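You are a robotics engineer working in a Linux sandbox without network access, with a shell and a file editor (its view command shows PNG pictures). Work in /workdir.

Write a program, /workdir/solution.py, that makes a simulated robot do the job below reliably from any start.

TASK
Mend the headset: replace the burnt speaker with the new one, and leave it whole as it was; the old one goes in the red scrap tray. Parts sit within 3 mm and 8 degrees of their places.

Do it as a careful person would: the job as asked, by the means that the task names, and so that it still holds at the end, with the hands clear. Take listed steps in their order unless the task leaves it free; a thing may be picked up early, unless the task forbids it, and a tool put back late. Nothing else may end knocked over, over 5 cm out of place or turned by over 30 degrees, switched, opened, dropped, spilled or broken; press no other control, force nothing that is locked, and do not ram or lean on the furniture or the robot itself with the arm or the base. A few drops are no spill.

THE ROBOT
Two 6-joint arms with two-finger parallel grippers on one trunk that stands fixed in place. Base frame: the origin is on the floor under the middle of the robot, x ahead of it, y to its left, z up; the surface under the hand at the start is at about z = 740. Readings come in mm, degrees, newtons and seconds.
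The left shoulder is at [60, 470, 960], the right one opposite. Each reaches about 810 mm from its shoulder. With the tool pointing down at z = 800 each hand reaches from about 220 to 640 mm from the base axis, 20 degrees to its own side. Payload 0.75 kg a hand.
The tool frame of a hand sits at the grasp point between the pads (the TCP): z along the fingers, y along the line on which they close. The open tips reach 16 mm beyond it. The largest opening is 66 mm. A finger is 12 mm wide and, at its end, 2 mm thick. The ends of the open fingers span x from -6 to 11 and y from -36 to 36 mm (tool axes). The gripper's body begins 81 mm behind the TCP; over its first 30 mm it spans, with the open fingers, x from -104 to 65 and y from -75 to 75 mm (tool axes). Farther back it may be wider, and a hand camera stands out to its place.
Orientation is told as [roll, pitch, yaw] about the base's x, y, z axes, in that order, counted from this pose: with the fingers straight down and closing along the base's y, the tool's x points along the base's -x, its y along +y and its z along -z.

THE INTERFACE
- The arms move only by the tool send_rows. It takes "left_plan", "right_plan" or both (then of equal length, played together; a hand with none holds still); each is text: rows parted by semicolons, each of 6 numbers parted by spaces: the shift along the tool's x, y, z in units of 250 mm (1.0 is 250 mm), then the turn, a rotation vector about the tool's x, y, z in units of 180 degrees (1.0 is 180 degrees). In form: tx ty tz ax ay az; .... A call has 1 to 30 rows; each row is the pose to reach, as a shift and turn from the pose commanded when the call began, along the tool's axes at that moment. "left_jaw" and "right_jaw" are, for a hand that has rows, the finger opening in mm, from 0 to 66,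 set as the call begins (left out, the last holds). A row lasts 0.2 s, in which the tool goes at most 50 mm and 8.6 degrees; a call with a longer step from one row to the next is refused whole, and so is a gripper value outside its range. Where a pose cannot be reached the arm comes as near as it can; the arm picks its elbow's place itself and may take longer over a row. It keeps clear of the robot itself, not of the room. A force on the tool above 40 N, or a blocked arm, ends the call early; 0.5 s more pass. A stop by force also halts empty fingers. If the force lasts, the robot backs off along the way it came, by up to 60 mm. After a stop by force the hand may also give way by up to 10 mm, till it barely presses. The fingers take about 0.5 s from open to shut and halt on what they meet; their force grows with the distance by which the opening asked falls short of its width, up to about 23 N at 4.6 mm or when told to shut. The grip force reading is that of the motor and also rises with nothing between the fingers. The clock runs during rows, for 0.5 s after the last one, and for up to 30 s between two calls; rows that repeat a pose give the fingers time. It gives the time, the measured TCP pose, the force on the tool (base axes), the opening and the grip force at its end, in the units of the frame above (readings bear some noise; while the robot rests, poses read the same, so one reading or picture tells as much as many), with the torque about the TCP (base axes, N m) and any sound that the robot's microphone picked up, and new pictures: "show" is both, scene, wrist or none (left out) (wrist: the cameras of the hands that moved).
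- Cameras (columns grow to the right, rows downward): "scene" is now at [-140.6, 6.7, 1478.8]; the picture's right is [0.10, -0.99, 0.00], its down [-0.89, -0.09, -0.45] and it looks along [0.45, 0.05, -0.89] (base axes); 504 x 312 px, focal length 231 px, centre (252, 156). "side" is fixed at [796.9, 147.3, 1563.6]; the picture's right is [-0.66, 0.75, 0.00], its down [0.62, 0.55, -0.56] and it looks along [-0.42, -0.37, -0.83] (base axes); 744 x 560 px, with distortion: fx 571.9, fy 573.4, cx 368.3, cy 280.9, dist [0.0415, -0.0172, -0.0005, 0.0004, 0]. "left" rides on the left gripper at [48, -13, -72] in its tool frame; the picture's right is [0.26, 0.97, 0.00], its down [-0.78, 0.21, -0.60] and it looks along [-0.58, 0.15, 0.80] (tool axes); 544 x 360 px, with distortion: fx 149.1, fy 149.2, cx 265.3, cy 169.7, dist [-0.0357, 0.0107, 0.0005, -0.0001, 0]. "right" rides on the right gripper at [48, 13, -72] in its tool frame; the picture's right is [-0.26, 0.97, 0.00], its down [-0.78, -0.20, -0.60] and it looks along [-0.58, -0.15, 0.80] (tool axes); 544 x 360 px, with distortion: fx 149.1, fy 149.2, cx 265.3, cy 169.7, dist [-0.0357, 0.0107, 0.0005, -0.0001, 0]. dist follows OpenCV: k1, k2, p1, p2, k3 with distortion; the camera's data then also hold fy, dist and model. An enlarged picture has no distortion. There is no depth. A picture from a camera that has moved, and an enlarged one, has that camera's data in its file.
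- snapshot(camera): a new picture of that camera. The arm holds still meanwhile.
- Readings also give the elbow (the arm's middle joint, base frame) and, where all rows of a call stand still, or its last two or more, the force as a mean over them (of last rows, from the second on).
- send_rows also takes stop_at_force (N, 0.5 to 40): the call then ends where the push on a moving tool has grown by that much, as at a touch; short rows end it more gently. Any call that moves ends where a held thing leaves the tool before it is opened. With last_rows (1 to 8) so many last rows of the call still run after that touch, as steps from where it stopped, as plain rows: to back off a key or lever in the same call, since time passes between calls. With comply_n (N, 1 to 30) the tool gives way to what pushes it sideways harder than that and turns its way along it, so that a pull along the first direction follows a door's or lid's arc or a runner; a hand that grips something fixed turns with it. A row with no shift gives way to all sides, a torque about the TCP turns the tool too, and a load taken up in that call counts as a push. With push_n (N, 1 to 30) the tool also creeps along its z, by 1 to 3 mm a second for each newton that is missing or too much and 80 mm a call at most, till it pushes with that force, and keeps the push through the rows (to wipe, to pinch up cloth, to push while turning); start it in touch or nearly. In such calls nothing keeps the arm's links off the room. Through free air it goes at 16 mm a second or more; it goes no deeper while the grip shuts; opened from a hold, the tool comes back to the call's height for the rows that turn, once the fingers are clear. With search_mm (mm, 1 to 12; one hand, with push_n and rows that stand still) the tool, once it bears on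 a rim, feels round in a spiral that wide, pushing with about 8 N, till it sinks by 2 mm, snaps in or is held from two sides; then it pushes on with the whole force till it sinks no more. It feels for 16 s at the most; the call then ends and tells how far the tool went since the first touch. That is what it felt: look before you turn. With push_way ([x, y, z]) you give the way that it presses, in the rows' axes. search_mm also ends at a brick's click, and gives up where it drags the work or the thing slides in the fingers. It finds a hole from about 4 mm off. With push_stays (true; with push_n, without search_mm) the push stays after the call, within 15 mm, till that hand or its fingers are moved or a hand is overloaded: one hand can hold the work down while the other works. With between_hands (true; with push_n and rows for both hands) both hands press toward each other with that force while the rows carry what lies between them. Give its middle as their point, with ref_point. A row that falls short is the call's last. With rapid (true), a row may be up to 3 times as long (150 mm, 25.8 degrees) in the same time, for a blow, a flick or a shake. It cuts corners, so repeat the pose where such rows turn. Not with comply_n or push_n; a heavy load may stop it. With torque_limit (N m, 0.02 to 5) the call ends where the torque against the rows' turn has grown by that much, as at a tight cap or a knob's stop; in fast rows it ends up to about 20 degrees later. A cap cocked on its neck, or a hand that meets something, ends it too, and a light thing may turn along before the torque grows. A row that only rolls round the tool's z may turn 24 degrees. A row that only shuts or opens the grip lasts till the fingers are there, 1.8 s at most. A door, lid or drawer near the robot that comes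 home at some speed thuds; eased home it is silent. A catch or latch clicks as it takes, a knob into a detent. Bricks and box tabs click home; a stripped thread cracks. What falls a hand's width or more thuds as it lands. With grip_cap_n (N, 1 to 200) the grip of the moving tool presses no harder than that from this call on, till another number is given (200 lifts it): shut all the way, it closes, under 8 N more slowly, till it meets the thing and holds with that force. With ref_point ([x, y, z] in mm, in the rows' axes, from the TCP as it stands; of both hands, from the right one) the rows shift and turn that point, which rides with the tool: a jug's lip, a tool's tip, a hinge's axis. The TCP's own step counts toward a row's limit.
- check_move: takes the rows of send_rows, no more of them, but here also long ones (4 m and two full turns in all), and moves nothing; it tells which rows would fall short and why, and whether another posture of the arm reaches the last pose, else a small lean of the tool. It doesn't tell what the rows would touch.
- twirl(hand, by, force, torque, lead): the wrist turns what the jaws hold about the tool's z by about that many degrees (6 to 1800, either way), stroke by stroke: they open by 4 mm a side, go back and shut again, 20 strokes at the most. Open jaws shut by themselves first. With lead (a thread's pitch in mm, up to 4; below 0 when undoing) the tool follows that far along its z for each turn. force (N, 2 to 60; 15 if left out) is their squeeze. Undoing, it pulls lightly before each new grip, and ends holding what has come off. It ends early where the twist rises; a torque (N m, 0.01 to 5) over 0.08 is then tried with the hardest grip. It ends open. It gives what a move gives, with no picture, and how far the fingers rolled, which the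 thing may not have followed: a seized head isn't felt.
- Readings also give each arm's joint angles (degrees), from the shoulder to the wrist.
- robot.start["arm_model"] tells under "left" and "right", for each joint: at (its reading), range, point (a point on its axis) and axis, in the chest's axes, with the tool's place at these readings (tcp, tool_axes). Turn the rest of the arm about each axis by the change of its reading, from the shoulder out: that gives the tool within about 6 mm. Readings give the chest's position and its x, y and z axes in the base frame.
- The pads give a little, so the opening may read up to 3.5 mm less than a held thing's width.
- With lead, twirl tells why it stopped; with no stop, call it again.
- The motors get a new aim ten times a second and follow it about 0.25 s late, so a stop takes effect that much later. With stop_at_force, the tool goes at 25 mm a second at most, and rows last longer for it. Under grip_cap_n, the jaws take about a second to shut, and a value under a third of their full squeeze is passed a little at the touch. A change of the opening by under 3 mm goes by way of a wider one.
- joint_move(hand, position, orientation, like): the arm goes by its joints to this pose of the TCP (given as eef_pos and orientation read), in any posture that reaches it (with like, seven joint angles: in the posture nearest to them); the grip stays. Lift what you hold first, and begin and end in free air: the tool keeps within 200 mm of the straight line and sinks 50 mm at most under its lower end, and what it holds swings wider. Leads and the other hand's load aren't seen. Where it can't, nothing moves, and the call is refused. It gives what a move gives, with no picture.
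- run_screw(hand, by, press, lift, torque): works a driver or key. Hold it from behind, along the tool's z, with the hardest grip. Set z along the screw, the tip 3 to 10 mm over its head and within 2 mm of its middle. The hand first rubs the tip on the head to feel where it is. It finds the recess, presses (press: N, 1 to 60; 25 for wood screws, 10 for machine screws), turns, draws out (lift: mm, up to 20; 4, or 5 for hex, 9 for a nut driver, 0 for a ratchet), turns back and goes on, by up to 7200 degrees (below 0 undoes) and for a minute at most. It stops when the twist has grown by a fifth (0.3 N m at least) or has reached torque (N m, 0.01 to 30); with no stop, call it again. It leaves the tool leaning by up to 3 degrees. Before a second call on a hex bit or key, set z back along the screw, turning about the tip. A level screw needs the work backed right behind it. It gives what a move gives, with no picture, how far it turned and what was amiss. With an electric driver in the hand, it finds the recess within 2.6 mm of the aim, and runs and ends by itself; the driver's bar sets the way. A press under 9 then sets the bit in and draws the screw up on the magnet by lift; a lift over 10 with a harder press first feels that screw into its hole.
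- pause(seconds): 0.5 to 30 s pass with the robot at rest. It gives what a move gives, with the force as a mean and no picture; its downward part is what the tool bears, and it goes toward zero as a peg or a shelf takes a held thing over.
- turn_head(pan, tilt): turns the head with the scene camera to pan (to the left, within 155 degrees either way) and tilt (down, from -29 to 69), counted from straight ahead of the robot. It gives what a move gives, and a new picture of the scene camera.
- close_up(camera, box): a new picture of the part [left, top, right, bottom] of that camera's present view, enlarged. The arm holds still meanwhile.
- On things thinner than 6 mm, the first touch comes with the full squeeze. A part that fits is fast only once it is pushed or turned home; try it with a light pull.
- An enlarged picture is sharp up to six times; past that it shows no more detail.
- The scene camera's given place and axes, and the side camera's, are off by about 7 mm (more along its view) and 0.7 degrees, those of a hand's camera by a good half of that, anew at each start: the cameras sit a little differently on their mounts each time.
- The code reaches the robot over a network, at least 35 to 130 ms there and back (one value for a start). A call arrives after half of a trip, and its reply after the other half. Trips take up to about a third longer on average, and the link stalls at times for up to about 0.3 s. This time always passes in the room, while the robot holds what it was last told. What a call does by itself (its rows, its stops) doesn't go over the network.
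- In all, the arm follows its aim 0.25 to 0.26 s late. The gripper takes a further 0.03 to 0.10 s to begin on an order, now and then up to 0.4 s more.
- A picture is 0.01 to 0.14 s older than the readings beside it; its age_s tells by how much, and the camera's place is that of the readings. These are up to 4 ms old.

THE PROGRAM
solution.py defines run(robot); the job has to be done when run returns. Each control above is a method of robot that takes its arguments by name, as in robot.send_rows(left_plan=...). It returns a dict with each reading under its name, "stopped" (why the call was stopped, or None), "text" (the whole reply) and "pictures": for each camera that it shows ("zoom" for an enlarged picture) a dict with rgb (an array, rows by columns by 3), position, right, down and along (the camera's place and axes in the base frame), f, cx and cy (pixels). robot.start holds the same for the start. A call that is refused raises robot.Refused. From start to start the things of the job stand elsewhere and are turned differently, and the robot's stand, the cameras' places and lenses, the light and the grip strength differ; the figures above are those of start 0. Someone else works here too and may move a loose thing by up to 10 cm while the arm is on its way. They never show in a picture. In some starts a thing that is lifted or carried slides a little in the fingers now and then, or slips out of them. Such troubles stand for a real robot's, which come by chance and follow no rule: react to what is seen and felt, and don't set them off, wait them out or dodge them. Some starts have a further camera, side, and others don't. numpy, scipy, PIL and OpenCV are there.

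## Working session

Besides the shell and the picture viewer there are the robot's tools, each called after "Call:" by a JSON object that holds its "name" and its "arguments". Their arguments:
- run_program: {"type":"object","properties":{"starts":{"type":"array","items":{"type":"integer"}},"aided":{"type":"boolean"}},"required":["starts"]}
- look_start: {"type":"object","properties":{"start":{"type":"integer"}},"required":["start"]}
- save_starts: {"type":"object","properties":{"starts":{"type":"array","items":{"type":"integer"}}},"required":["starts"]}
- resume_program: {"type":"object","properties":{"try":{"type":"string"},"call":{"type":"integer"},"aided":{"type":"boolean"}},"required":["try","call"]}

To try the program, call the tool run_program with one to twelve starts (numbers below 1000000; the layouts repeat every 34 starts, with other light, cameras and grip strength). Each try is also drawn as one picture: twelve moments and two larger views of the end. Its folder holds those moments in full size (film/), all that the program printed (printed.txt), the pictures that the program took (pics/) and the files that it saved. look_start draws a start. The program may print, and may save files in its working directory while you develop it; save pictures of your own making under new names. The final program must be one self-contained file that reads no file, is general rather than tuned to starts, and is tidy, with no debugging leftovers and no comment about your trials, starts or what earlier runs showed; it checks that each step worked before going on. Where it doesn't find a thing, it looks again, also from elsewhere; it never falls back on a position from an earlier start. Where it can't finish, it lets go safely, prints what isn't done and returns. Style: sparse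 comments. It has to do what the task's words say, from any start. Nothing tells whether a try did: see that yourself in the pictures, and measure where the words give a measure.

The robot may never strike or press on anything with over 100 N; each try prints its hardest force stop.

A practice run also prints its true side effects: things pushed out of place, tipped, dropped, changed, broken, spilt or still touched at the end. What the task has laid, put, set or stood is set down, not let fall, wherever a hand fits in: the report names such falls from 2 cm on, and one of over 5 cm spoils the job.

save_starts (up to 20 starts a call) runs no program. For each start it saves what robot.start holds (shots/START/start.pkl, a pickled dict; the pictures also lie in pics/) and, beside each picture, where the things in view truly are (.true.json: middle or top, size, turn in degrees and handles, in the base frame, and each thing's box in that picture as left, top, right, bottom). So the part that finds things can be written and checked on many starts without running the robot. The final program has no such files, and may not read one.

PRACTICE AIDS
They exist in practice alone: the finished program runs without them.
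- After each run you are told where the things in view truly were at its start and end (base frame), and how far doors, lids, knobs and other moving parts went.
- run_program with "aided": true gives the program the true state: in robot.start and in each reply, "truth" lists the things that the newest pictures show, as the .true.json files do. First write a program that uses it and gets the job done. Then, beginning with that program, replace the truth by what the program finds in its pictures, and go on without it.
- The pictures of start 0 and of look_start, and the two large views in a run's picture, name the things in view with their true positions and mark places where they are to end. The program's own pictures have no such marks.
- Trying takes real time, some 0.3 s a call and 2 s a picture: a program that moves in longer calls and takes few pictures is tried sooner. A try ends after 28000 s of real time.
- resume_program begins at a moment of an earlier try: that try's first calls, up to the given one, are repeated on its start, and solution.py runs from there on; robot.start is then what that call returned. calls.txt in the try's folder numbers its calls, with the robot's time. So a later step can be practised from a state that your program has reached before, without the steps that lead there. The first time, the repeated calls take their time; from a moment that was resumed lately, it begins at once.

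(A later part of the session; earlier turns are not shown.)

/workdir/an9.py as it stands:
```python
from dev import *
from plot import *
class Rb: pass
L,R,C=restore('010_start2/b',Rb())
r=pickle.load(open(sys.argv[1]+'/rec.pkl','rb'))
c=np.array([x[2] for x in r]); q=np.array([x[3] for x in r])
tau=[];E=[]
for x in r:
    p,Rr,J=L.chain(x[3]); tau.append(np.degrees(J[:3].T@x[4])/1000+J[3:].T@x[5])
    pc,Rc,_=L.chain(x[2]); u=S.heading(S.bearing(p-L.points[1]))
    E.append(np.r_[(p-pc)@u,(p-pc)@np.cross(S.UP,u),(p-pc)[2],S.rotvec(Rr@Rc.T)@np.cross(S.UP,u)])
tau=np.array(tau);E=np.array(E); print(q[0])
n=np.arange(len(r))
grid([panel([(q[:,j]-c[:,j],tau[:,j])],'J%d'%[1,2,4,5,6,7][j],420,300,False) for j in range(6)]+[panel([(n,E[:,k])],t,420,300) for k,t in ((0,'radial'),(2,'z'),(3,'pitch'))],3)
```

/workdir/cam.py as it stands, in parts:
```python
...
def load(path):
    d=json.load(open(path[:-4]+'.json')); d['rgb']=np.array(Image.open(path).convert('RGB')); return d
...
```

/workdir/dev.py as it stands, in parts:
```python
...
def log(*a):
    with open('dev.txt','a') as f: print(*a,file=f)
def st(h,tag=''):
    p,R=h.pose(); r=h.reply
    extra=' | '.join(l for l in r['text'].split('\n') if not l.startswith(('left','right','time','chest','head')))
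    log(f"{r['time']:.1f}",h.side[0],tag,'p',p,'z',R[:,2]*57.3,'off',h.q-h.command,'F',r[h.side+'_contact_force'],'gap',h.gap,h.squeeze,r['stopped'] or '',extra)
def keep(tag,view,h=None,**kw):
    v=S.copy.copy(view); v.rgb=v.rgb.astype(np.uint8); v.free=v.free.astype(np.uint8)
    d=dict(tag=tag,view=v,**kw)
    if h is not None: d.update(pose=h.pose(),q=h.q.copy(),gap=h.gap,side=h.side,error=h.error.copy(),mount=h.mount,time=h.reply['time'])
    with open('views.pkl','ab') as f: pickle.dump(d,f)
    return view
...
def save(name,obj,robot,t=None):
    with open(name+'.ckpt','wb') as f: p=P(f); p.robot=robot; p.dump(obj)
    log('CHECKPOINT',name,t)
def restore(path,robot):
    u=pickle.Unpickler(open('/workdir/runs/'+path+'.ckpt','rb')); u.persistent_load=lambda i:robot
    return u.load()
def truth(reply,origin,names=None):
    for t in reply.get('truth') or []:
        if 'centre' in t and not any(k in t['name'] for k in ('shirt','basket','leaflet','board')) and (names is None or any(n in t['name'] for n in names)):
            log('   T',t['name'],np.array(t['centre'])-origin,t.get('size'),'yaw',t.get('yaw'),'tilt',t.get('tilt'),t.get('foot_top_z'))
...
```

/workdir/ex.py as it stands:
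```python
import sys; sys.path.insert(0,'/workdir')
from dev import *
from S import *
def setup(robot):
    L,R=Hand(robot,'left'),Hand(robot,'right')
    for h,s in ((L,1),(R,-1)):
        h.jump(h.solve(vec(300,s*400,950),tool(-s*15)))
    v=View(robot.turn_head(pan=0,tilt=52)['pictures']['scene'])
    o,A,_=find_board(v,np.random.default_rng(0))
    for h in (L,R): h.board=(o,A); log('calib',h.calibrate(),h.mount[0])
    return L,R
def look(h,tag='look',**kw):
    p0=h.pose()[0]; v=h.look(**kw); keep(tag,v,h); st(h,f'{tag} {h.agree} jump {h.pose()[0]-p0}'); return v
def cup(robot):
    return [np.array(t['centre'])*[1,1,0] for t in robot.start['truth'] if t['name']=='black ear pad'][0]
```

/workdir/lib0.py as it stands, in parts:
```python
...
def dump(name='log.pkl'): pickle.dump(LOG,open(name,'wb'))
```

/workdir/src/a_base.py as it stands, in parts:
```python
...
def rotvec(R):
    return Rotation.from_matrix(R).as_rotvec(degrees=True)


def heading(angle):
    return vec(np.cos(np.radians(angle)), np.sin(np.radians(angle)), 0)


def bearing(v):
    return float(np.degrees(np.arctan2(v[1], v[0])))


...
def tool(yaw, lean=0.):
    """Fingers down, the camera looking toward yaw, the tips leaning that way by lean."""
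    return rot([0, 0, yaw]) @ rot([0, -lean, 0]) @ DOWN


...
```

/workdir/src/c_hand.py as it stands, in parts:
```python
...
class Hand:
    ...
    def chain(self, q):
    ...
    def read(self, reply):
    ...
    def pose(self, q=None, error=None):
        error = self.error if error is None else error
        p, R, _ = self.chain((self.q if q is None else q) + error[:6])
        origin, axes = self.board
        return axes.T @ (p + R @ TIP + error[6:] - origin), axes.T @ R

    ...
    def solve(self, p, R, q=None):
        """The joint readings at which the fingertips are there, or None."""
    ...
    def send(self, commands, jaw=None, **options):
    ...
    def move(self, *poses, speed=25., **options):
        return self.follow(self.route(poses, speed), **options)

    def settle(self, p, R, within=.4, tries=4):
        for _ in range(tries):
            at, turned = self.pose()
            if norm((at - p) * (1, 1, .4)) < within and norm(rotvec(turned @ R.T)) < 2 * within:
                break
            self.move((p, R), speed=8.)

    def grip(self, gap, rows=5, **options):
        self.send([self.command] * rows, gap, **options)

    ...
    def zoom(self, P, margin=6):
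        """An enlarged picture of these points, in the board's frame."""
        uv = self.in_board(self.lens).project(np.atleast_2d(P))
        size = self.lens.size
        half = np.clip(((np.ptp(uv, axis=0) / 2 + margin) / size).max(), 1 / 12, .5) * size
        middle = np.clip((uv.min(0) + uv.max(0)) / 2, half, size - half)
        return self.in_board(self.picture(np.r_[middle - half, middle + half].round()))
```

View /workdir/pics/m1.png

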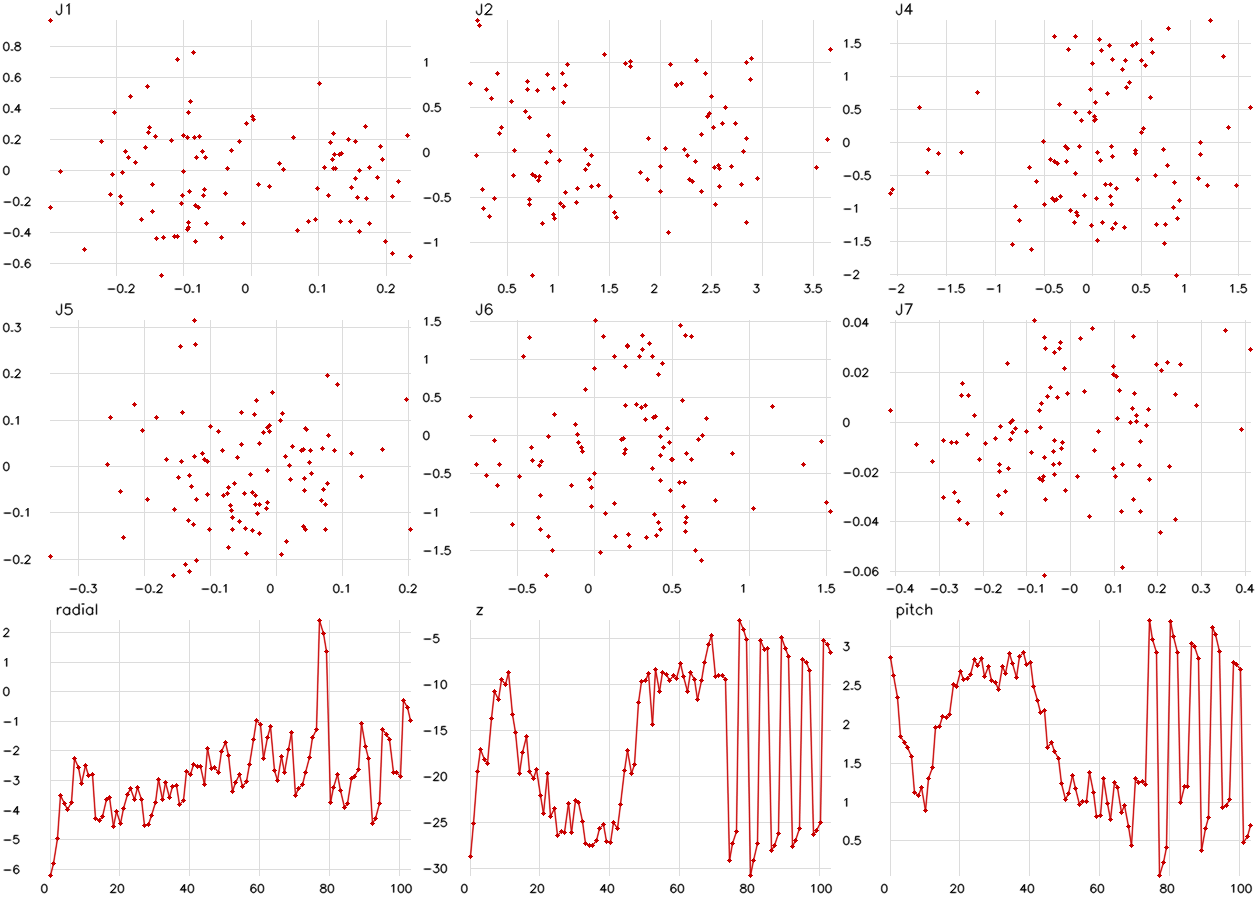

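```bash
cd /workdir; cat > solution.py <<'E'
import sys; sys.path.insert(0,'/workdir')
from ex import *
def run(robot):
    L,R,C=restore('010_start2/b',robot); h=L
    T=tool(-45)
    h.move((vec(0,0,850),T)); rec=[]
    def note(tag): rec.append((tag,h.reply['time'],h.command.copy(),h.q.copy(),np.array(h.reply['left_contact_force']),np.array(h.reply['left_moment'])))
    note('s')
    for n,m in ((1,20),(2,12),(5,12),(20,8)):
        for k in range(m): h.send([h.command]*n); note('z%d'%n)
    for k in range(8): h.read(robot.pause(seconds=.5)); note('pause')
    for k in range(8): h.read(robot.send_rows(right_plan='0 0 0 0 0 0')); note('other')
    pickle.dump(rec,open('rec.pkl','wb'))
E
cat > an8.py <<'E'
import pickle,numpy as np,sys
np.set_printoptions(precision=2,suppress=True,linewidth=200)
r=pickle.load(open(sys.argv[1]+'/rec.pkl','rb'))
for x in r: print(x[0],x[1],x[3]-x[2],x[4])
E
```

```text
(no output)
```

Call:
{"name": "resume_program", "arguments": {"try": "runs/010_start2", "call": 105}}

```text
start 2: the program ran to its end; ended at 198 s after 69 calls; force stops 0; side effects: none; picture: runs/013_start2/film.png
truly, at the start (base frame, mm): new speaker middle [324.0, -85.0, 758.0], turned -99.0 degrees; red dust screen middle [423.0, 20.0, 777.0], turned -90.0 degrees; black ear pad middle [423.0, 20.0, 780.0], turned -90.0 degrees; scrap top [312.0, -232.0, 755.0], turned -158.0 degrees; red scrap tray middle [312.0, -232.0, 760.0], turned -158.0 degrees; black headset middle [482.0, -49.0, 772.0], turned -90.0 degrees; blue project board middle [452.0, 2.0, 765.0], turned -90.0 degrees
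truly, at the end (base frame, mm): new speaker middle [324.0, -85.0, 758.0], turned -99.0 degrees; orange gasket middle [423.0, 21.0, 776.0], turned -90.0 degrees; blue speaker plate middle [423.0, 21.0, 775.0], turned -90.0 degrees; white pin middle [446.0, -3.0, 771.0], turned -90.0 degrees; white pin middle [446.0, 44.0, 772.0], turned -90.0 degrees; white pin middle [400.0, 44.0, 772.0], turned -90.0 degrees; white pin middle [400.0, -3.0, 771.0], turned -90.0 degrees; red dust screen middle [366.0, 206.0, 755.0], turned -91.0 degrees; black ear pad middle [463.0, 209.0, 764.0], turned -89.0 degrees; burnt speaker middle [423.0, 21.0, 770.0], turned -90.0 degrees; scrap top [312.0, -232.0, 755.0], turned -158.0 degrees; blue project board middle [452.0, 2.0, 765.0], turned -90.0 degrees; black headset middle [482.0, -49.0, 773.0], turned -90.0 degrees; red scrap tray middle [312.0, -232.0, 760.0], turned -158.0 degrees; headset leaflet middle [782.0, -58.0, 873.0], turned -85.0 degrees; green t-shirt middle [619.0, -472.0, 773.0]
```

```bash
cd /workdir; python3 an8.py runs/013_start2
```

```text
s 101.9 [ 0.07  2.19  1.14 -0.15 -0.56 -0.09] [ 1.9 -1.5 -1.9]
z1 102.6 [ 0.07  2.15  1.12 -0.15 -0.52 -0.09] [ 1.8 -2.  -1. ]
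z1 103.4 [ 0.09  2.14  1.11 -0.15 -0.54 -0.08] [ 1.7 -1.5 -1.7]
z1 104.1 [ 0.09  2.11  1.09 -0.15 -0.54 -0.08] [ 1.3 -1.9 -1.4]
z1 104.9 [ 0.08  2.13  1.   -0.15 -0.52 -0.08] [ 1.3 -2.4 -1.8]
z1 105.6 [ 0.09  2.09  1.02 -0.15 -0.54 -0.08] [ 1.9 -1.7 -1.3]
z1 106.3 [ 0.06  2.05  1.03 -0.15 -0.51 -0.05] [ 1.2 -1.2 -0.5]
z1 107.1 [ 0.05  2.03  1.01 -0.15 -0.51 -0.05] [ 2.1 -1.6 -0.2]
z1 107.8 [ 0.08  1.99  1.01 -0.15 -0.51 -0.04] [ 1.2 -1.6 -1.2]
z1 108.6 [ 0.08  1.95  1.03 -0.15 -0.51 -0.04] [ 1.3 -0.9 -0.9]
z1 109.3 [ 0.06  1.97  0.95 -0.12 -0.49 -0.05] [ 1.9 -0.6 -1.8]
z1 110.1 [ 0.06  1.95  0.93 -0.12 -0.51 -0.05] [ 1.9 -2.5 -1. ]
z1 110.8 [ 0.05  1.91  0.94 -0.12 -0.48 -0.06] [ 1.5 -2.8 -2. ]
z1 111.6 [ 0.05  1.89  0.92 -0.12 -0.48 -0.06] [ 0.9 -2.4 -1.3]
z1 112.3 [ 0.05  1.85  0.95 -0.12 -0.48 -0.06] [ 1.3 -3.  -0.6]
z1 113.0 [ 0.05  1.83  0.92 -0.12 -0.5  -0.06] [ 1.7 -1.8 -2.2]
z1 113.8 [ 0.05  1.8   0.92 -0.12 -0.49 -0.06] [ 1.7 -1.2 -0.8]
z1 114.5 [ 0.05  1.79  0.91 -0.13 -0.49 -0.06] [ 1.  -2.5 -1. ]
z1 115.3 [ 0.06  1.78  0.87 -0.12 -0.5  -0.05] [ 3. -2. -1.]
z1 116.0 [ 0.06  1.75  0.87 -0.13 -0.48 -0.05] [ 1.9 -1.9 -0.6]
z1 116.8 [ 0.05  1.74  0.86 -0.13 -0.47 -0.06] [ 1.4 -1.5 -0.5]
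z2 117.7 [ 0.06  1.74  0.83 -0.13 -0.4  -0.06] [ 1.5 -2.2 -0.9]
z2 118.7 [ 0.06  1.72  0.82 -0.13 -0.4  -0.06] [ 1.8 -2.3 -0.5]
z2 119.6 [ 0.06  1.68  0.84 -0.13 -0.42 -0.05] [ 1.7 -2.3 -0.9]
z2 120.6 [ 0.04  1.66  0.83 -0.13 -0.42 -0.06] [ 1.5 -1.8 -1.6]
z2 121.5 [ 0.04  1.65  0.81 -0.13 -0.42 -0.06] [ 0.6 -2.2 -0.7]
z2 122.5 [ 0.04  1.62  0.81 -0.13 -0.41 -0.06] [ 0.8 -0.8 -1.3]
z2 123.4 [ 0.05  1.6   0.81 -0.13 -0.39 -0.06] [ 1.9 -1.5 -1. ]
z2 124.3 [ 0.04  1.56  0.83 -0.14 -0.42 -0.06] [ 1.8 -1.7 -1.2]
z2 125.3 [ 0.05  1.54  0.82 -0.14 -0.41 -0.06] [ 2.5 -2.3 -2.2]
z2 126.3 [ 0.03  1.54  0.81 -0.14 -0.42 -0.07] [ 1.6 -1.6 -0.4]
z2 127.2 [ 0.02  1.53  0.8  -0.14 -0.42 -0.07] [ 0.6 -1.1  0. ]
z2 128.2 [ 0.01  1.51  0.8  -0.11 -0.41 -0.08] [ 2.3 -1.5 -0.1]
z5 129.7 [ 0.02  1.43  0.84 -0.11 -0.4  -0.07] [ 1.2 -1.8 -0.5]
z5 131.2 [ 0.02  1.42  0.83 -0.11 -0.39 -0.07] [ 0.5 -1.3 -0.7]
z5 132.8 [ 0.02  1.41  0.72 -0.08 -0.09 -0.08] [-2.3  2.6 -0.2]
z5 134.3 [-0.01  1.42  0.64 -0.04 -0.06 -0.05] [-2.2  1.7 -1.6]
z5 135.9 [ 0.    1.41  0.58 -0.04 -0.05 -0.05] [-1.6  3.3 -1.4]
z5 137.4 [-0.01  1.42  0.5  -0.03 -0.01 -0.05] [-0.5  1.7 -1. ]
z5 139.0 [-0.02  1.38  0.51 -0.03 -0.05 -0.05] [-1.1  1.  -0.2]
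z5 140.5 [-0.02  1.35  0.5  -0.03 -0.04 -0.05] [-0.7  0.3 -0.5]
z5 142.1 [-0.02  1.37  0.43 -0.03 -0.01 -0.06] [-0.8  0.   0.1]
z5 143.6 [-0.03  1.36  0.41 -0.04 -0.04 -0.06] [-0.6  0.1 -1.3]
z5 145.2 [-0.03  1.34  0.41 -0.04 -0.03 -0.06] [-0.4 -0.3 -0.6]
z5 146.7 [-0.02  1.33  0.4  -0.04 -0.03 -0.06] [-0.2  0.3 -0.4]
z20 151.3 [-0.02  1.32  0.32 -0.03  0.09 -0.05] [ 0.6  0.7 -0.5]
z20 155.8 [-0.01  1.29  0.3  -0.04  0.08 -0.05] [ 0.2  1.  -0.2]
z20 160.4 [-0.03  1.27  0.32 -0.04  0.06 -0.06] [ 0.2  0.  -0.3]
z20 165.0 [-0.04  1.25  0.31 -0.    0.07 -0.06] [-0.8 -0.3 -0.4]
z20 169.5 [-0.04  1.27  0.25 -0.    0.11 -0.07] [-0.1  0.1 -0.9]
z20 174.1 [-0.06  1.26  0.24 -0.01  0.11 -0.08] [ 1.2 -0.2 -0.3]
z20 178.7 [-0.06  1.25  0.23 -0.01  0.11 -0.08] [ 0.4 -0.3  0.6]
z20 183.2 [-0.06  1.24  0.23 -0.01  0.11 -0.08] [-0.2  0.7 -0.9]
pause 184.2 [-0.06  1.24  0.23 -0.01  0.11 -0.08] [0.  0.1 0.1]
pause 185.3 [-0.06  1.24  0.23 -0.01  0.11 -0.08] [0.1 0.1 0.4]
pause 186.3 [-0.06  1.24  0.23 -0.01  0.11 -0.08] [ 0.3  0.7 -0.2]
pause 187.4 [-0.06  1.23  0.23 -0.01  0.12 -0.08] [ 0.1  0.1 -0.3]
pause 188.4 [-0.06  1.23  0.23 -0.01  0.12 -0.08] [-0.3  1.   0.1]
pause 189.5 [-0.06  1.23  0.23 -0.01  0.12 -0.08] [-0.8  0.2 -0.4]
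pause 190.5 [-0.06  1.23  0.23 -0.01  0.12 -0.08] [0.3 0.1 0.5]
pause 191.6 [-0.06  1.23  0.23 -0.01  0.12 -0.08] [ 0.8 -0.5 -0.4]
other 192.3 [-0.06  1.23  0.23 -0.01  0.12 -0.08] [-0.2 -0.1 -0.5]
other 193.0 [-0.06  1.22  0.23 -0.01  0.12 -0.08] [-0.5 -0.4 -0.5]
other 193.8 [-0.06  1.22  0.23 -0.01  0.12 -0.08] [-0.4 -1.2  0.1]
other 194.5 [-0.06  1.22  0.23 -0.01  0.12 -0.08] [ 0.3 -0.2  0.5]
other 195.3 [-0.06  1.22  0.23 -0.01  0.12 -0.08] [0.9 0.2 0.8]
other 196.0 [-0.06  1.22  0.23 -0.01  0.12 -0.08] [ 1.3  0.  -0.6]
other 196.8 [-0.06  1.22  0.23 -0.01  0.1  -0.07] [-0.2 -0.3  0.1]
other 197.5 [-0.07  1.22  0.22 -0.02  0.1  -0.08] [0.5 0.7 0.2]
```

```bash
cd /workdir; python3 an9.py runs/013_start2; python3 - <<'E'
import pickle,numpy as np
np.set_printoptions(precision=2,suppress=True,linewidth=200)
r=pickle.load(open('/workdir/runs/012_start2/rec.pkl','rb'))
for x in r[14:46]: print(x[0],x[1],x[3]-x[2],x[4],x[5])
E
```

```text
[51.92 55.76 38.41 -1.92 85.54  4.87]
stair 112.9 [ 0.04  1.56  0.73 -0.01 -0.31  0.18] [ 4.3 -5.5  0.1] [ 0.06  0.05 -0.02]
stair 113.6 [ 0.07  1.7  -0.    0.04  0.41  0.23] [-2.2  3.9 -1. ] [-0.05 -0.05 -0.02]
stair 114.4 [ 0.11  1.87 -0.65 -0.04  0.89  0.29] [ 1.2 -1.1  0.4] [0.05 0.09 0.01]
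stair 115.1 [ 0.15  2.   -0.19 -0.02  0.33  0.35] [ 4.1 -5.8 -0.8] [0.07 0.06 0.04]
stair 115.8 [ 0.2   2.15 -0.35  0.01  0.72  0.41] [-0.1  1.3 -1.1] [ 0.03 -0.01  0.03]
stair 116.7 [ 0.19  2.28 -0.8   0.02  1.02  0.39] [ 3.  -4.2 -0.2] [0.06 0.05 0.  ]
stair 117.4 [ 0.17  2.4  -0.5   0.05  0.78 -0.07] [ 2.8 -3.6  0.1] [0.06 0.03 0.01]
stair 118.4 [ 0.18  2.47 -0.26  0.07  0.37  0.02] [ 1.4 -0.9 -1.2] [-0.11 -0.05  0.03]
stair 119.2 [ 0.12  2.6  -1.35  0.13  1.34 -0.13] [ 1.2 -1.7 -0.8] [ 0.06 -0.01  0.  ]
stair 120.0 [ 0.14  2.79 -0.83 -0.05  0.69 -0.16] [ 5.1 -6.9 -0.6] [0.02 0.1  0.  ]
stair 120.7 [ 0.19  2.88 -1.19 -0.09  1.15 -0.1 ] [-1.5  2.  -1.2] [-0.14 -0.01 -0.01]
stair 121.5 [ 0.24  2.94 -0.76 -0.07  0.58 -0.03] [ 4.8 -4.5 -0.4] [0.   0.08 0.01]
stair 122.2 [ 0.21  2.84 -0.64 -0.03  0.65 -0.06] [ 4.8 -5.6  0.2] [-0.01 -0.03  0.03]
stair 123.0 [ 0.16  2.07  0.86  0.01 -0.32 -0.06] [ 6.5 -7.1  0.3] [0.1  0.02 0.04]
stair 123.7 [ 0.1   2.21 -0.02  0.04  0.56 -0.17] [-1.6  2.3 -1.1] [-0.08 -0.06 -0.01]
stair 124.5 [ 0.13  2.05  0.89  0.05 -0.37  0.1 ] [ 3.3 -4.4 -0.8] [0.01 0.01 0.02]
stair 125.3 [0.1  2.15 0.02 0.08 0.38 0.16] [-1.7  0.6 -1.2] [-0.06 -0.05 -0.01]
stair 126.0 [ 0.09  2.31 -0.24 -0.02  0.38  0.1 ] [ 3.9 -4.   0. ] [0.05 0.07 0.02]
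stair 126.8 [ 0.16  2.44 -0.12 -0.05  0.44  0.14] [ 0.7 -0.4 -1.6] [-0.01 -0.02  0.  ]
stair 127.5 [ 0.21  2.51  0.18 -0.03 -0.02  0.21] [ 3.8 -3.3 -1. ] [0.01 0.05 0.02]
stair 128.3 [ 0.23  2.63 -0.03  0.    0.32  0.2 ] [-1.2  0.8 -0.8] [-0.06 -0.04  0.02]
stair 129.0 [0.22 2.57 0.1  0.02 0.13 0.18] [ 4.7 -5.6 -0.3] [0.1  0.09 0.01]
stair 129.8 [ 0.15  2.23  0.65  0.08 -0.28  0.14] [ 5.1 -6.2 -0.8] [0.07 0.03 0.04]
stair 130.5 [0.11 2.35 0.14 0.11 0.39 0.1 ] [-1.   1.1 -1.7] [-0.06 -0.05  0.02]
stair 131.3 [ 0.12  2.45 -0.14 -0.01  0.62  0.15] [ 1.  -1.5 -0.8] [0.   0.05 0.  ]
stair 132.1 [ 0.13  2.57 -0.01  0.02  0.22  0.2 ] [ 4.3 -5.4  0.1] [ 0.07  0.05 -0.04]
stair 132.9 [0.17 2.54 0.05 0.07 0.22 0.22] [ 5.1 -5.8  0.4] [0.08 0.05 0.03]
stair 133.6 [0.12 2.26 0.2  0.04 0.03 0.16] [ 5.2 -6.7 -0.5] [ 0.11  0.09 -0.03]
stair 134.4 [ 0.06  1.99  0.86  0.01 -0.54  0.1 ] [ 3.3 -4.5  0.1] [-0.02 -0.05 -0.02]
stair 135.2 [ 0.03  1.8   0.76 -0.11 -0.41  0.04] [ 0.9 -0.7  0.1] [-0.12 -0.01 -0.05]
stair 135.9 [-0.01  1.65  0.34 -0.13  0.19  0.01] [-0.8  1.9 -1.5] [ 0.   -0.03 -0.02]
stair 136.7 [-0.04  1.51  0.24 -0.16 -0.04 -0.04] [ 2.2 -1.5  0.5] [ 0.01 -0.09 -0.01]
```

View /workdir/pics/m1.png

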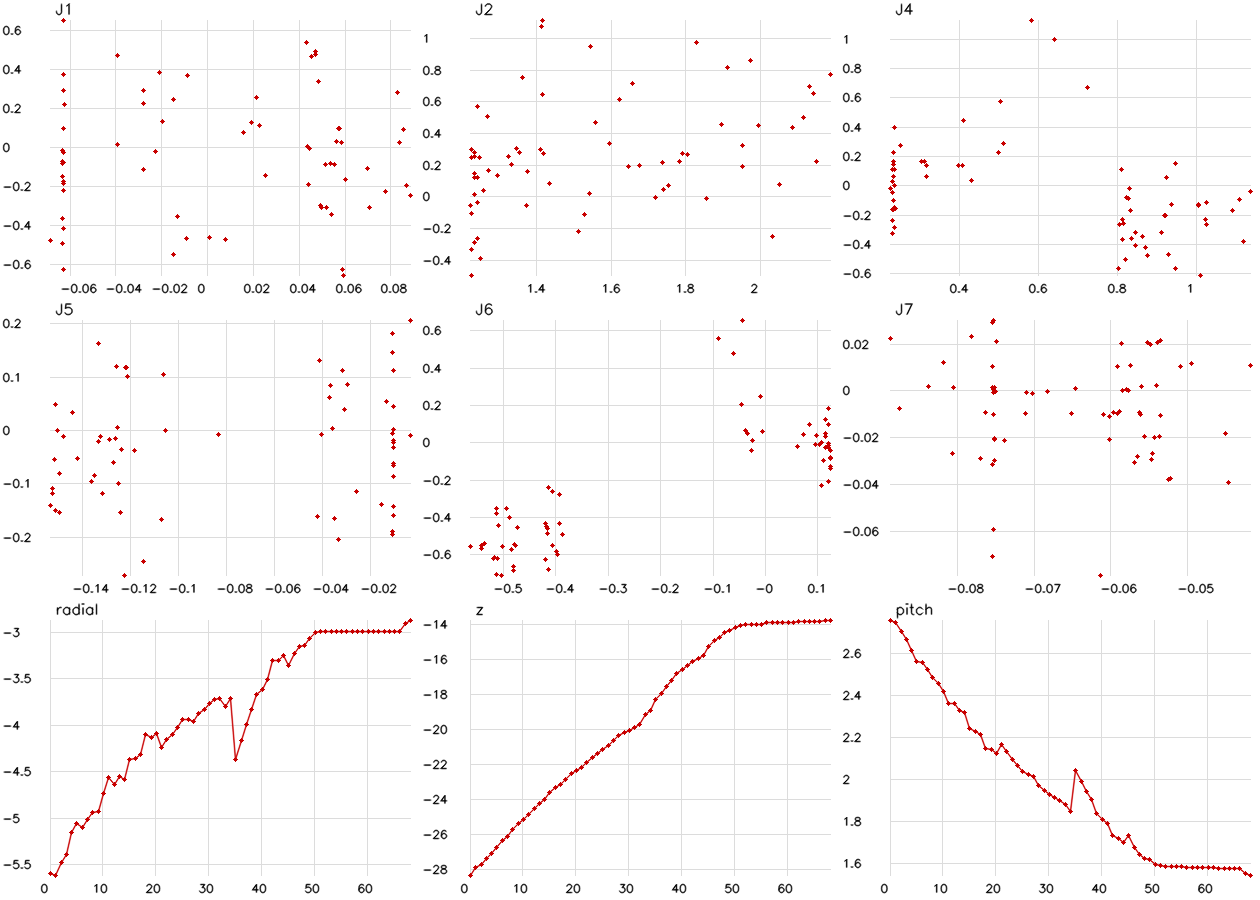

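```bash
cd /workdir; cat > solution.py <<'E'
import sys; sys.path.insert(0,'/workdir')
from ex import *
import time
def run(robot):
    L,R,C=restore('010_start2/b',robot); h=L
    T=tool(-45)
    h.move((vec(0,0,830),T)); rec=[]
    def note(tag):
        p,Rr,_=h.chain(h.q); pc,Rc,_=h.chain(h.command); u=heading(bearing(p-h.points[1])); t=np.cross(UP,u)
        log(tag,h.reply['time'],h.q-h.command,'err',vec((p-pc)@u,(p-pc)@t,(p-pc)[2],rotvec(Rr@Rc.T)@t),h.reply['left_contact_force'])
    def rest(n=1):
        for _ in range(n): h.read(robot.pause(seconds=30))
        note('   rest')
    note('s'); t0=time.time(); rest(3); log('real',time.time()-t0)
    def cart(d,n=1):
        p,Rr=h.pose(h.command); h.send([h.solve(p+d,Rr,h.command)]*n)
    u=heading(-50)
    for k in range(6): cart(-u*.5); note('in .5'); rest()
    for k in range(3): cart(UP*1); note('up 1'); rest()
    for k in range(3): cart(UP*5); note('up 5'); rest(2)
    cart(0*u); note('zero'); rest()
    cart(-UP*30); note('down 30'); rest(3)
    cart(0*u); note('zero'); rest()
    cart(UP*30,6); note('up 30 x6'); rest(3)
    cart(0*u); note('zero'); rest()
E
```

```text
(no output)
```

Call:
{"name": "resume_program", "arguments": {"try": "runs/010_start2", "call": 105}}

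```text
start 2: the program ran to its end; ended at 940 s after 45 calls; force stops 0; side effects: none; picture: runs/014_start2/film.png
truly, at the start (base frame, mm): new speaker middle [324.0, -85.0, 758.0], turned -99.0 degrees; red dust screen middle [423.0, 20.0, 777.0], turned -90.0 degrees; black ear pad middle [423.0, 20.0, 780.0], turned -90.0 degrees; scrap top [312.0, -232.0, 755.0], turned -158.0 degrees; red scrap tray middle [312.0, -232.0, 760.0], turned -158.0 degrees; black headset middle [482.0, -49.0, 772.0], turned -90.0 degrees; blue project board middle [452.0, 2.0, 765.0], turned -90.0 degrees
truly, at the end (base frame, mm): new speaker middle [324.0, -85.0, 758.0], turned -99.0 degrees; orange gasket middle [423.0, 21.0, 776.0], turned -90.0 degrees; blue speaker plate middle [423.0, 21.0, 775.0], turned -90.0 degrees; white pin middle [446.0, -3.0, 771.0], turned -90.0 degrees; white pin middle [446.0, 44.0, 772.0], turned -90.0 degrees; white pin middle [400.0, 44.0, 772.0], turned -90.0 degrees; white pin middle [400.0, -3.0, 771.0], turned -90.0 degrees; red dust screen middle [366.0, 206.0, 755.0], turned -91.0 degrees; black ear pad middle [463.0, 209.0, 764.0], turned -89.0 degrees; burnt speaker middle [423.0, 21.0, 770.0], turned -90.0 degrees; scrap top [312.0, -232.0, 755.0], turned -158.0 degrees; blue project board middle [452.0, 2.0, 765.0], turned -90.0 degrees; black headset middle [482.0, -49.0, 773.0], turned -90.0 degrees; red scrap tray middle [312.0, -232.0, 760.0], turned -158.0 degrees; headset leaflet middle [782.0, -58.0, 873.0], turned -85.0 degrees; green t-shirt middle [619.0, -472.0, 773.0]
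```

```bash
cd /workdir; cat runs/014_start2/dev.txt
```

```text
s 101.5 [ 0.07  2.07  1.48 -0.12 -0.61  0.15] err [ -7.73  -0.26 -28.9    2.94] [0.7, 0.0, -2.1]
   rest 193.1 [-0.05  1.03  0.82 -0.06 -0.2   0.07] err [ -4.33   0.76 -14.85   1.64] [0.9, -0.4, 0.1]
real 81.08942937850952
in .5 193.9 [-0.05  1.22  0.45 -0.06 -0.02  0.07] err [ -3.84   0.77 -14.85   1.64] [3.3, -3.3, 0.3]
   rest 224.4 [-0.01  0.95  0.96 -0.06 -0.15  0.05] err [ -4.96   0.38 -14.81   1.76] [0.7, -1.1, 0.1]
in .5 225.2 [-0.01  1.14  0.6  -0.06  0.03  0.04] err [ -4.47   0.39 -14.81   1.76] [1.4, -0.7, -0.8]
   rest 255.7 [-0.    1.02  0.65 -0.06 -0.02  0.05] err [ -4.3    0.29 -13.91   1.65] [1.2, 0.0, -0.2]
in .5 256.5 [-0.01  1.2   0.32 -0.06  0.11  0.05] err [ -3.74   0.3  -13.95   1.62] [3.2, -3.6, 0.9]
   rest 287.0 [ 0.01  1.05  0.63 -0.05 -0.02  0.06] err [ -4.28   0.12 -14.08   1.66] [0.8, -1.2, 0.0]
in .5 287.8 [ 0.01  1.23  0.28 -0.05  0.15  0.06] err [ -3.79   0.13 -14.09   1.66] [0.4, -0.9, -0.4]
   rest 318.3 [ 0.03  1.15  0.34 -0.07  0.09  0.07] err [ -3.69  -0.06 -13.6    1.58] [-0.4, -1.2, -0.4]
in .5 319.1 [ 0.02  1.37 -0.07 -0.07  0.28  0.06] err [ -3.09   0.02 -13.59   1.57] [-1.4, 1.7, 0.3]
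   rest 349.6 [ 0.06  1.36 -0.08 -0.07  0.25  0.04] err [ -2.94  -0.32 -13.47   1.53] [0.2, -1.1, 0.1]
in .5 350.4 [ 0.06  1.55 -0.42 -0.07  0.41  0.03] err [ -2.45  -0.3  -13.56   1.54] [1.7, -2.1, 0.4]
   rest 380.9 [ 0.07  1.48 -0.09 -0.08  0.23  0.1 ] err [ -3.05  -0.46 -14.64   1.62] [0.8, -1.0, 1.0]
up 1 381.6 [ 0.07  1.52  0.04 -0.08  0.07  0.1 ] err [ -3.05  -0.46 -15.64   1.62] [1.1, -2.6, 0.7]
   rest 412.2 [ 0.08  1.38  0.31 -0.07 -0.04  0.11] err [ -3.52  -0.57 -15.75   1.65] [0.2, -0.7, -0.9]
up 1 413.0 [ 0.08  1.41  0.44 -0.07 -0.2   0.11] err [ -3.52  -0.58 -16.67   1.64] [1.0, -2.3, -0.7]
   rest 443.5 [ 0.11  1.18  0.61 -0.07 -0.13  0.12] err [ -4.03  -0.82 -15.27   1.66] [0.4, -0.2, -0.3]
up 1 444.3 [ 0.11  1.22  0.65 -0.06 -0.17  0.11] err [ -4.08  -0.82 -15.8    1.69] [-1.2, 0.6, -0.8]
   rest 474.8 [ 0.08  1.15  0.45 -0.06  0.01  0.14] err [ -3.78  -0.57 -14.06   1.6 ] [-0.9, -0.1, 0.7]
up 5 475.6 [ 0.07  1.29  0.78 -0.06 -0.1   0.13] err [ -4.83  -0.51 -17.25   1.97] [-2.3, 2.0, -1.0]
   rest 536.6 [ 0.05  1.28  0.15 -0.08  0.19  0.11] err [ -3.34  -0.16 -13.87   1.62] [0.3, 0.4, -0.9]
up 5 537.4 [ 0.04  1.39  0.18 -0.06  0.23  0.14] err [ -3.62  -0.11 -15.09   1.79] [-3.1, 3.6, -0.7]
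   rest 598.5 [ 0.05  1.45 -0.4  -0.07  0.51  0.04] err [ -2.44  -0.25 -12.7    1.55] [-0.7, 0.4, 0.0]
up 5 599.2 [ 0.02  1.52  0.41 -0.05 -0.02  0.06] err [ -3.7    0.02 -17.65   1.9 ] [1.1, -0.4, -0.4]
   rest 660.3 [ 0.01  1.29  0.12 -0.05  0.28  0.05] err [ -3.27   0.12 -13.76   1.68] [0.3, -0.3, 0.7]
zero 661.1 [ 0.01  1.29  0.12 -0.05  0.28  0.05] err [ -3.27   0.12 -13.76   1.68] [0.0, -0.2, 0.5]
   rest 691.6 [ 0.    1.26  0.1  -0.05  0.3   0.05] err [ -3.22   0.19 -13.4    1.65] [0.7, 0.2, 0.4]
down 30 692.5 [-0.02  0.41 -0.06 -0.06  0.39  0.03] err [-1.9   0.44 -3.92  0.74] [0.4, -1.3, 2.0]
   rest 784.1 [ 0.11  0.93  0.56 -0.06  0.02  0.15] err [ -4.2   -0.9  -12.43   1.5 ] [0.3, -0.1, 0.1]
zero 784.9 [ 0.11  0.93  0.56 -0.06  0.02  0.15] err [ -4.2   -0.9  -12.43   1.5 ] [0.1, 0.3, 0.3]
   rest 815.4 [ 0.13  0.97  0.54 -0.08  0.02  0.16] err [ -4.2   -1.04 -12.69   1.52] [-0.4, 0.4, 0.5]
up 30 x6 817.1 [ 0.12  1.79  0.72 -0.06  0.1   0.12] err [ -5.79  -0.9  -22.09   2.61] [-0.3, 0.8, -1.6]
   rest 908.8 [ 0.03  1.09  0.35 -0.06  0.21  0.06] err [ -3.58  -0.03 -12.94   1.64] [0.3, -0.2, -0.7]
zero 909.5 [ 0.03  1.09  0.35 -0.06  0.21  0.06] err [ -3.58  -0.03 -12.94   1.64] [-0.6, -0.9, -1.0]
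   rest 940.1 [ 0.01  1.06  0.33 -0.05  0.23  0.05] err [ -3.54   0.12 -12.58   1.61] [-0.6, 0.1, -0.1]
```

```bash
cd /workdir
cat > solution.py <<'E'
import sys; sys.path.insert(0,'/workdir')
from ex import *
def run(robot):
    L,R,C=restore('010_start2/b',robot); h=L
    T=tool(-45)
    h.move((vec(0,0,850),T))
    def cart(d,n=1,rep=0,turn=0):
        p,Rr=h.pose(h.command); rows=[h.solve(p+d*(i+1)/n,rot([0,0,turn*(i+1)/n])@Rr,h.command) for i in range(n)]
        h.send(rows+rows[-1:]*rep)
    def series(tag,d,n=1,rep=0,turn=0,m=12):
        o=[]
        for k in range(m):
            cart(d*(-1)**k,n,rep,turn*(-1)**k); o.append(h.q-h.command)
        o=np.array(o); log(tag); log('  J1',o[:,0]); log('  J4',o[:,2]); log('  J6',o[:,4])
    cart(-UP*12)
    series('0.02',UP*.02); series('0.2',UP*.2); series('1',UP); series('1 x8',UP,8,m=8); series('1 +7',UP,1,7,m=8)
    series('turn',0*UP,turn=.5); series('3',UP*3); series('0.02',UP*.02)
E
```

```text
(no output)
```

Call:
{"name": "resume_program", "arguments": {"try": "runs/010_start2", "call": 105}}

```text
start 2: the program ran to its end; ended at 191 s after 90 calls; force stops 0; side effects: none; picture: runs/015_start2/film.png
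truly, at the start (base frame, mm): new speaker middle [324.0, -85.0, 758.0], turned -99.0 degrees; red dust screen middle [423.0, 20.0, 777.0], turned -90.0 degrees; black ear pad middle [423.0, 20.0, 780.0], turned -90.0 degrees; scrap top [312.0, -232.0, 755.0], turned -158.0 degrees; red scrap tray middle [312.0, -232.0, 760.0], turned -158.0 degrees; black headset middle [482.0, -49.0, 772.0], turned -90.0 degrees; blue project board middle [452.0, 2.0, 765.0], turned -90.0 degrees
truly, at the end (base frame, mm): new speaker middle [324.0, -85.0, 758.0], turned -99.0 degrees; orange gasket middle [423.0, 21.0, 776.0], turned -90.0 degrees; blue speaker plate middle [423.0, 21.0, 775.0], turned -90.0 degrees; white pin middle [446.0, -3.0, 771.0], turned -90.0 degrees; white pin middle [446.0, 44.0, 772.0], turned -90.0 degrees; white pin middle [400.0, 44.0, 772.0], turned -90.0 degrees; white pin middle [400.0, -3.0, 771.0], turned -90.0 degrees; red dust screen middle [366.0, 206.0, 755.0], turned -91.0 degrees; black ear pad middle [463.0, 209.0, 764.0], turned -89.0 degrees; burnt speaker middle [423.0, 21.0, 770.0], turned -90.0 degrees; scrap top [312.0, -232.0, 755.0], turned -158.0 degrees; blue project board middle [452.0, 2.0, 765.0], turned -90.0 degrees; black headset middle [482.0, -49.0, 773.0], turned -90.0 degrees; red scrap tray middle [312.0, -232.0, 760.0], turned -158.0 degrees; headset leaflet middle [782.0, -58.0, 873.0], turned -85.0 degrees; green t-shirt middle [619.0, -472.0, 773.0]
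```

```bash
cd /workdir; cat runs/015_start2/dev.txt
```

```text
0.02
  J1 [0.08 0.07 0.07 0.07 0.07 0.05 0.05 0.05 0.05 0.05 0.05 0.05]
  J4 [1.33 1.33 1.33 1.35 1.35 1.46 1.46 1.49 1.49 1.48 1.48 1.56]
  J6 [-0.49 -0.5  -0.49 -0.5  -0.49 -0.55 -0.54 -0.55 -0.54 -0.54 -0.53 -0.57]
0.2
  J1 [0.05 0.03 0.03 0.04 0.04 0.04 0.04 0.04 0.05 0.04 0.04 0.04]
  J4 [ 1.59  1.15  1.07  1.03  0.85  0.74  0.77  0.74 -0.32 -0.45 -0.42 -0.47]
  J6 [-0.59 -0.47 -0.42 -0.41 -0.23 -0.17 -0.2  -0.18  0.57  0.64  0.61  0.64]
1
  J1 [0.04 0.04 0.04 0.04 0.03 0.04 0.03 0.03 0.04 0.04 0.02 0.02]
  J4 [-0.37 -0.06  0.09 -0.08  0.01 -0.15 -0.   -0.15  0.   -0.15  0.   -0.09]
  J6 [0.49 0.34 0.17 0.4  0.26 0.43 0.25 0.42 0.26 0.42 0.25 0.39]
1 x8
  J1 [ 0.01  0.    0.    0.    0.    0.    0.   -0.  ]
  J4 [-0.37  0.36  0.13 -0.03  0.28  0.06  0.21  0.05]
  J6 [0.5  0.14 0.3  0.45 0.13 0.25 0.08 0.25]
1 +7
  J1 [ 0.   -0.    0.01  0.   -0.   -0.02  0.    0.  ]
  J4 [ 0.24  0.16  0.31  0.08  0.21 -0.01  0.13 -0.02]
  J6 [0.06 0.21 0.04 0.33 0.14 0.35 0.17 0.34]
turn
  J1 [-0.    0.   -0.01 -0.01 -0.01 -0.   -0.01 -0.02 -0.02 -0.02 -0.02 -0.01]
  J4 [0.95 0.76 0.24 0.17 0.16 0.16 0.15 0.15 0.14 0.13 0.16 0.16]
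  J6 [-0.38 -0.09  0.32  0.32  0.33  0.32  0.32  0.32  0.32  0.31  0.13  0.12]
3
  J1 [-0.03 -0.03 -0.03 -0.01 -0.01 -0.02 -0.02 -0.02 -0.02 -0.02 -0.02 -0.03]
  J4 [0.71 0.25 0.7  0.67 1.12 0.36 1.01 0.59 1.05 0.57 0.31 0.16]
  J6 [-0.41  0.11 -0.31 -0.14 -0.46  0.04 -0.49 -0.15 -0.57 -0.07  0.09  0.11]
0.02
  J1 [-0.02 -0.04 -0.04 -0.04 -0.04 -0.03 -0.04 -0.04 -0.04 -0.05 -0.04 -0.04]
  J4 [0.17 0.22 0.24 0.27 0.27 0.28 0.34 0.34 0.34 0.35 0.36 0.35]
  J6 [0.11 0.1  0.1  0.05 0.04 0.06 0.02 0.02 0.01 0.02 0.02 0.02]
```

```bash
cd /workdir
cat > solution.py <<'E'
import sys; sys.path.insert(0,'/workdir')
from ex import *
def run(robot):
    L,R,C=restore('010_start2/b',robot); h=L
    T=tool(-45)
    def tr(n=['pin','plate']): truth(robot.snapshot(camera='left'),C,n)
    h.grip(0,grip_cap_n=200)
    h.move((vec(0,0,785),T),speed=4); look(h)
    for z in (780,777,773):
        h.move((vec(0,0,z),T),speed=3,free=False); st(h,'press')
    look(h)
    h.move((vec(0,0,800),T),speed=8,free=False); st(h); tr()
    g=heading(135)*34
    h.move((g+UP*790,T),jaw=20); look(h); h.settle(g+UP*786,T); look(h)
    keep('pin',h.zoom(heading(135)*32.5+UP*775),h)
    h.move((g+UP*771.5,T),speed=3); look(h)
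    keep('pin',h.zoom(heading(135)*32.5+UP*775),h)
    h.grip(0,grip_cap_n=20); look(h,'gripped')
    keep('pin',h.zoom(heading(135)*32.5+UP*775),h)
    save('a',(L,R,C),robot,h.reply['time'])
    p0=h.pose()[0]
    for k in range(1,16):
        p,Rr=h.pose(h.command); h.send([h.solve(p+UP*2.5,rot(heading(45)*-.2)@Rr,h.command)]); st(h,'pull')
        if 'pop' in h.reply['text']: break
    tr()
    keep('popped',h.zoom(heading(135)*32.5+UP*775),h)
    h.grip(20); st(h,'open'); tr()
    keep('loose',h.zoom(heading(135)*32.5+UP*775),h)
    h.move((g+UP*795,T),speed=6); look(h)
    keep('loose',h.zoom(heading(135)*32.5+UP*775),h); tr()
    save('b',(L,R,C),robot,h.reply['time'])
E
```

```text
(no output)
```

Call:
{"name": "resume_program", "arguments": {"try": "runs/010_start2", "call": 105, "aided": true}}

```text
start 2: the program ran to its end; ended at 135 s after 45 calls; force stops 0; side effects: none; picture: runs/016_start2/film.png
truly, at the start (base frame, mm): new speaker middle [324.0, -85.0, 758.0], turned -99.0 degrees; red dust screen middle [423.0, 20.0, 777.0], turned -90.0 degrees; black ear pad middle [423.0, 20.0, 780.0], turned -90.0 degrees; scrap top [312.0, -232.0, 755.0], turned -158.0 degrees; red scrap tray middle [312.0, -232.0, 760.0], turned -158.0 degrees; black headset middle [482.0, -49.0, 772.0], turned -90.0 degrees; blue project board middle [452.0, 2.0, 765.0], turned -90.0 degrees
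truly, at the end (base frame, mm): new speaker middle [324.0, -85.0, 758.0], turned -99.0 degrees; orange gasket middle [423.0, 21.0, 776.0], turned -90.0 degrees; blue speaker plate middle [423.0, 21.0, 775.0], turned -90.0 degrees; white pin middle [446.0, -3.0, 771.0], turned -90.0 degrees; white pin middle [400.0, 45.0, 773.0], turned -88.0 degrees; white pin middle [400.0, -2.0, 771.0], turned -90.0 degrees; red dust screen middle [366.0, 206.0, 755.0], turned -91.0 degrees; black ear pad middle [464.0, 209.0, 764.0], turned -89.0 degrees; burnt speaker middle [423.0, 21.0, 770.0], turned -90.0 degrees; scrap top [312.0, -232.0, 755.0], turned -158.0 degrees; blue project board middle [452.0, 2.0, 765.0], turned -90.0 degrees; black headset middle [482.0, -49.0, 773.0], turned -90.0 degrees; red scrap tray middle [312.0, -232.0, 760.0], turned -158.0 degrees; green t-shirt middle [619.0, -472.0, 773.0]; headset leaflet middle [782.0, -58.0, 873.0], turned -85.0 degrees; yellow basket middle [632.0, -466.0, 770.0], turned -90.0 degrees
```

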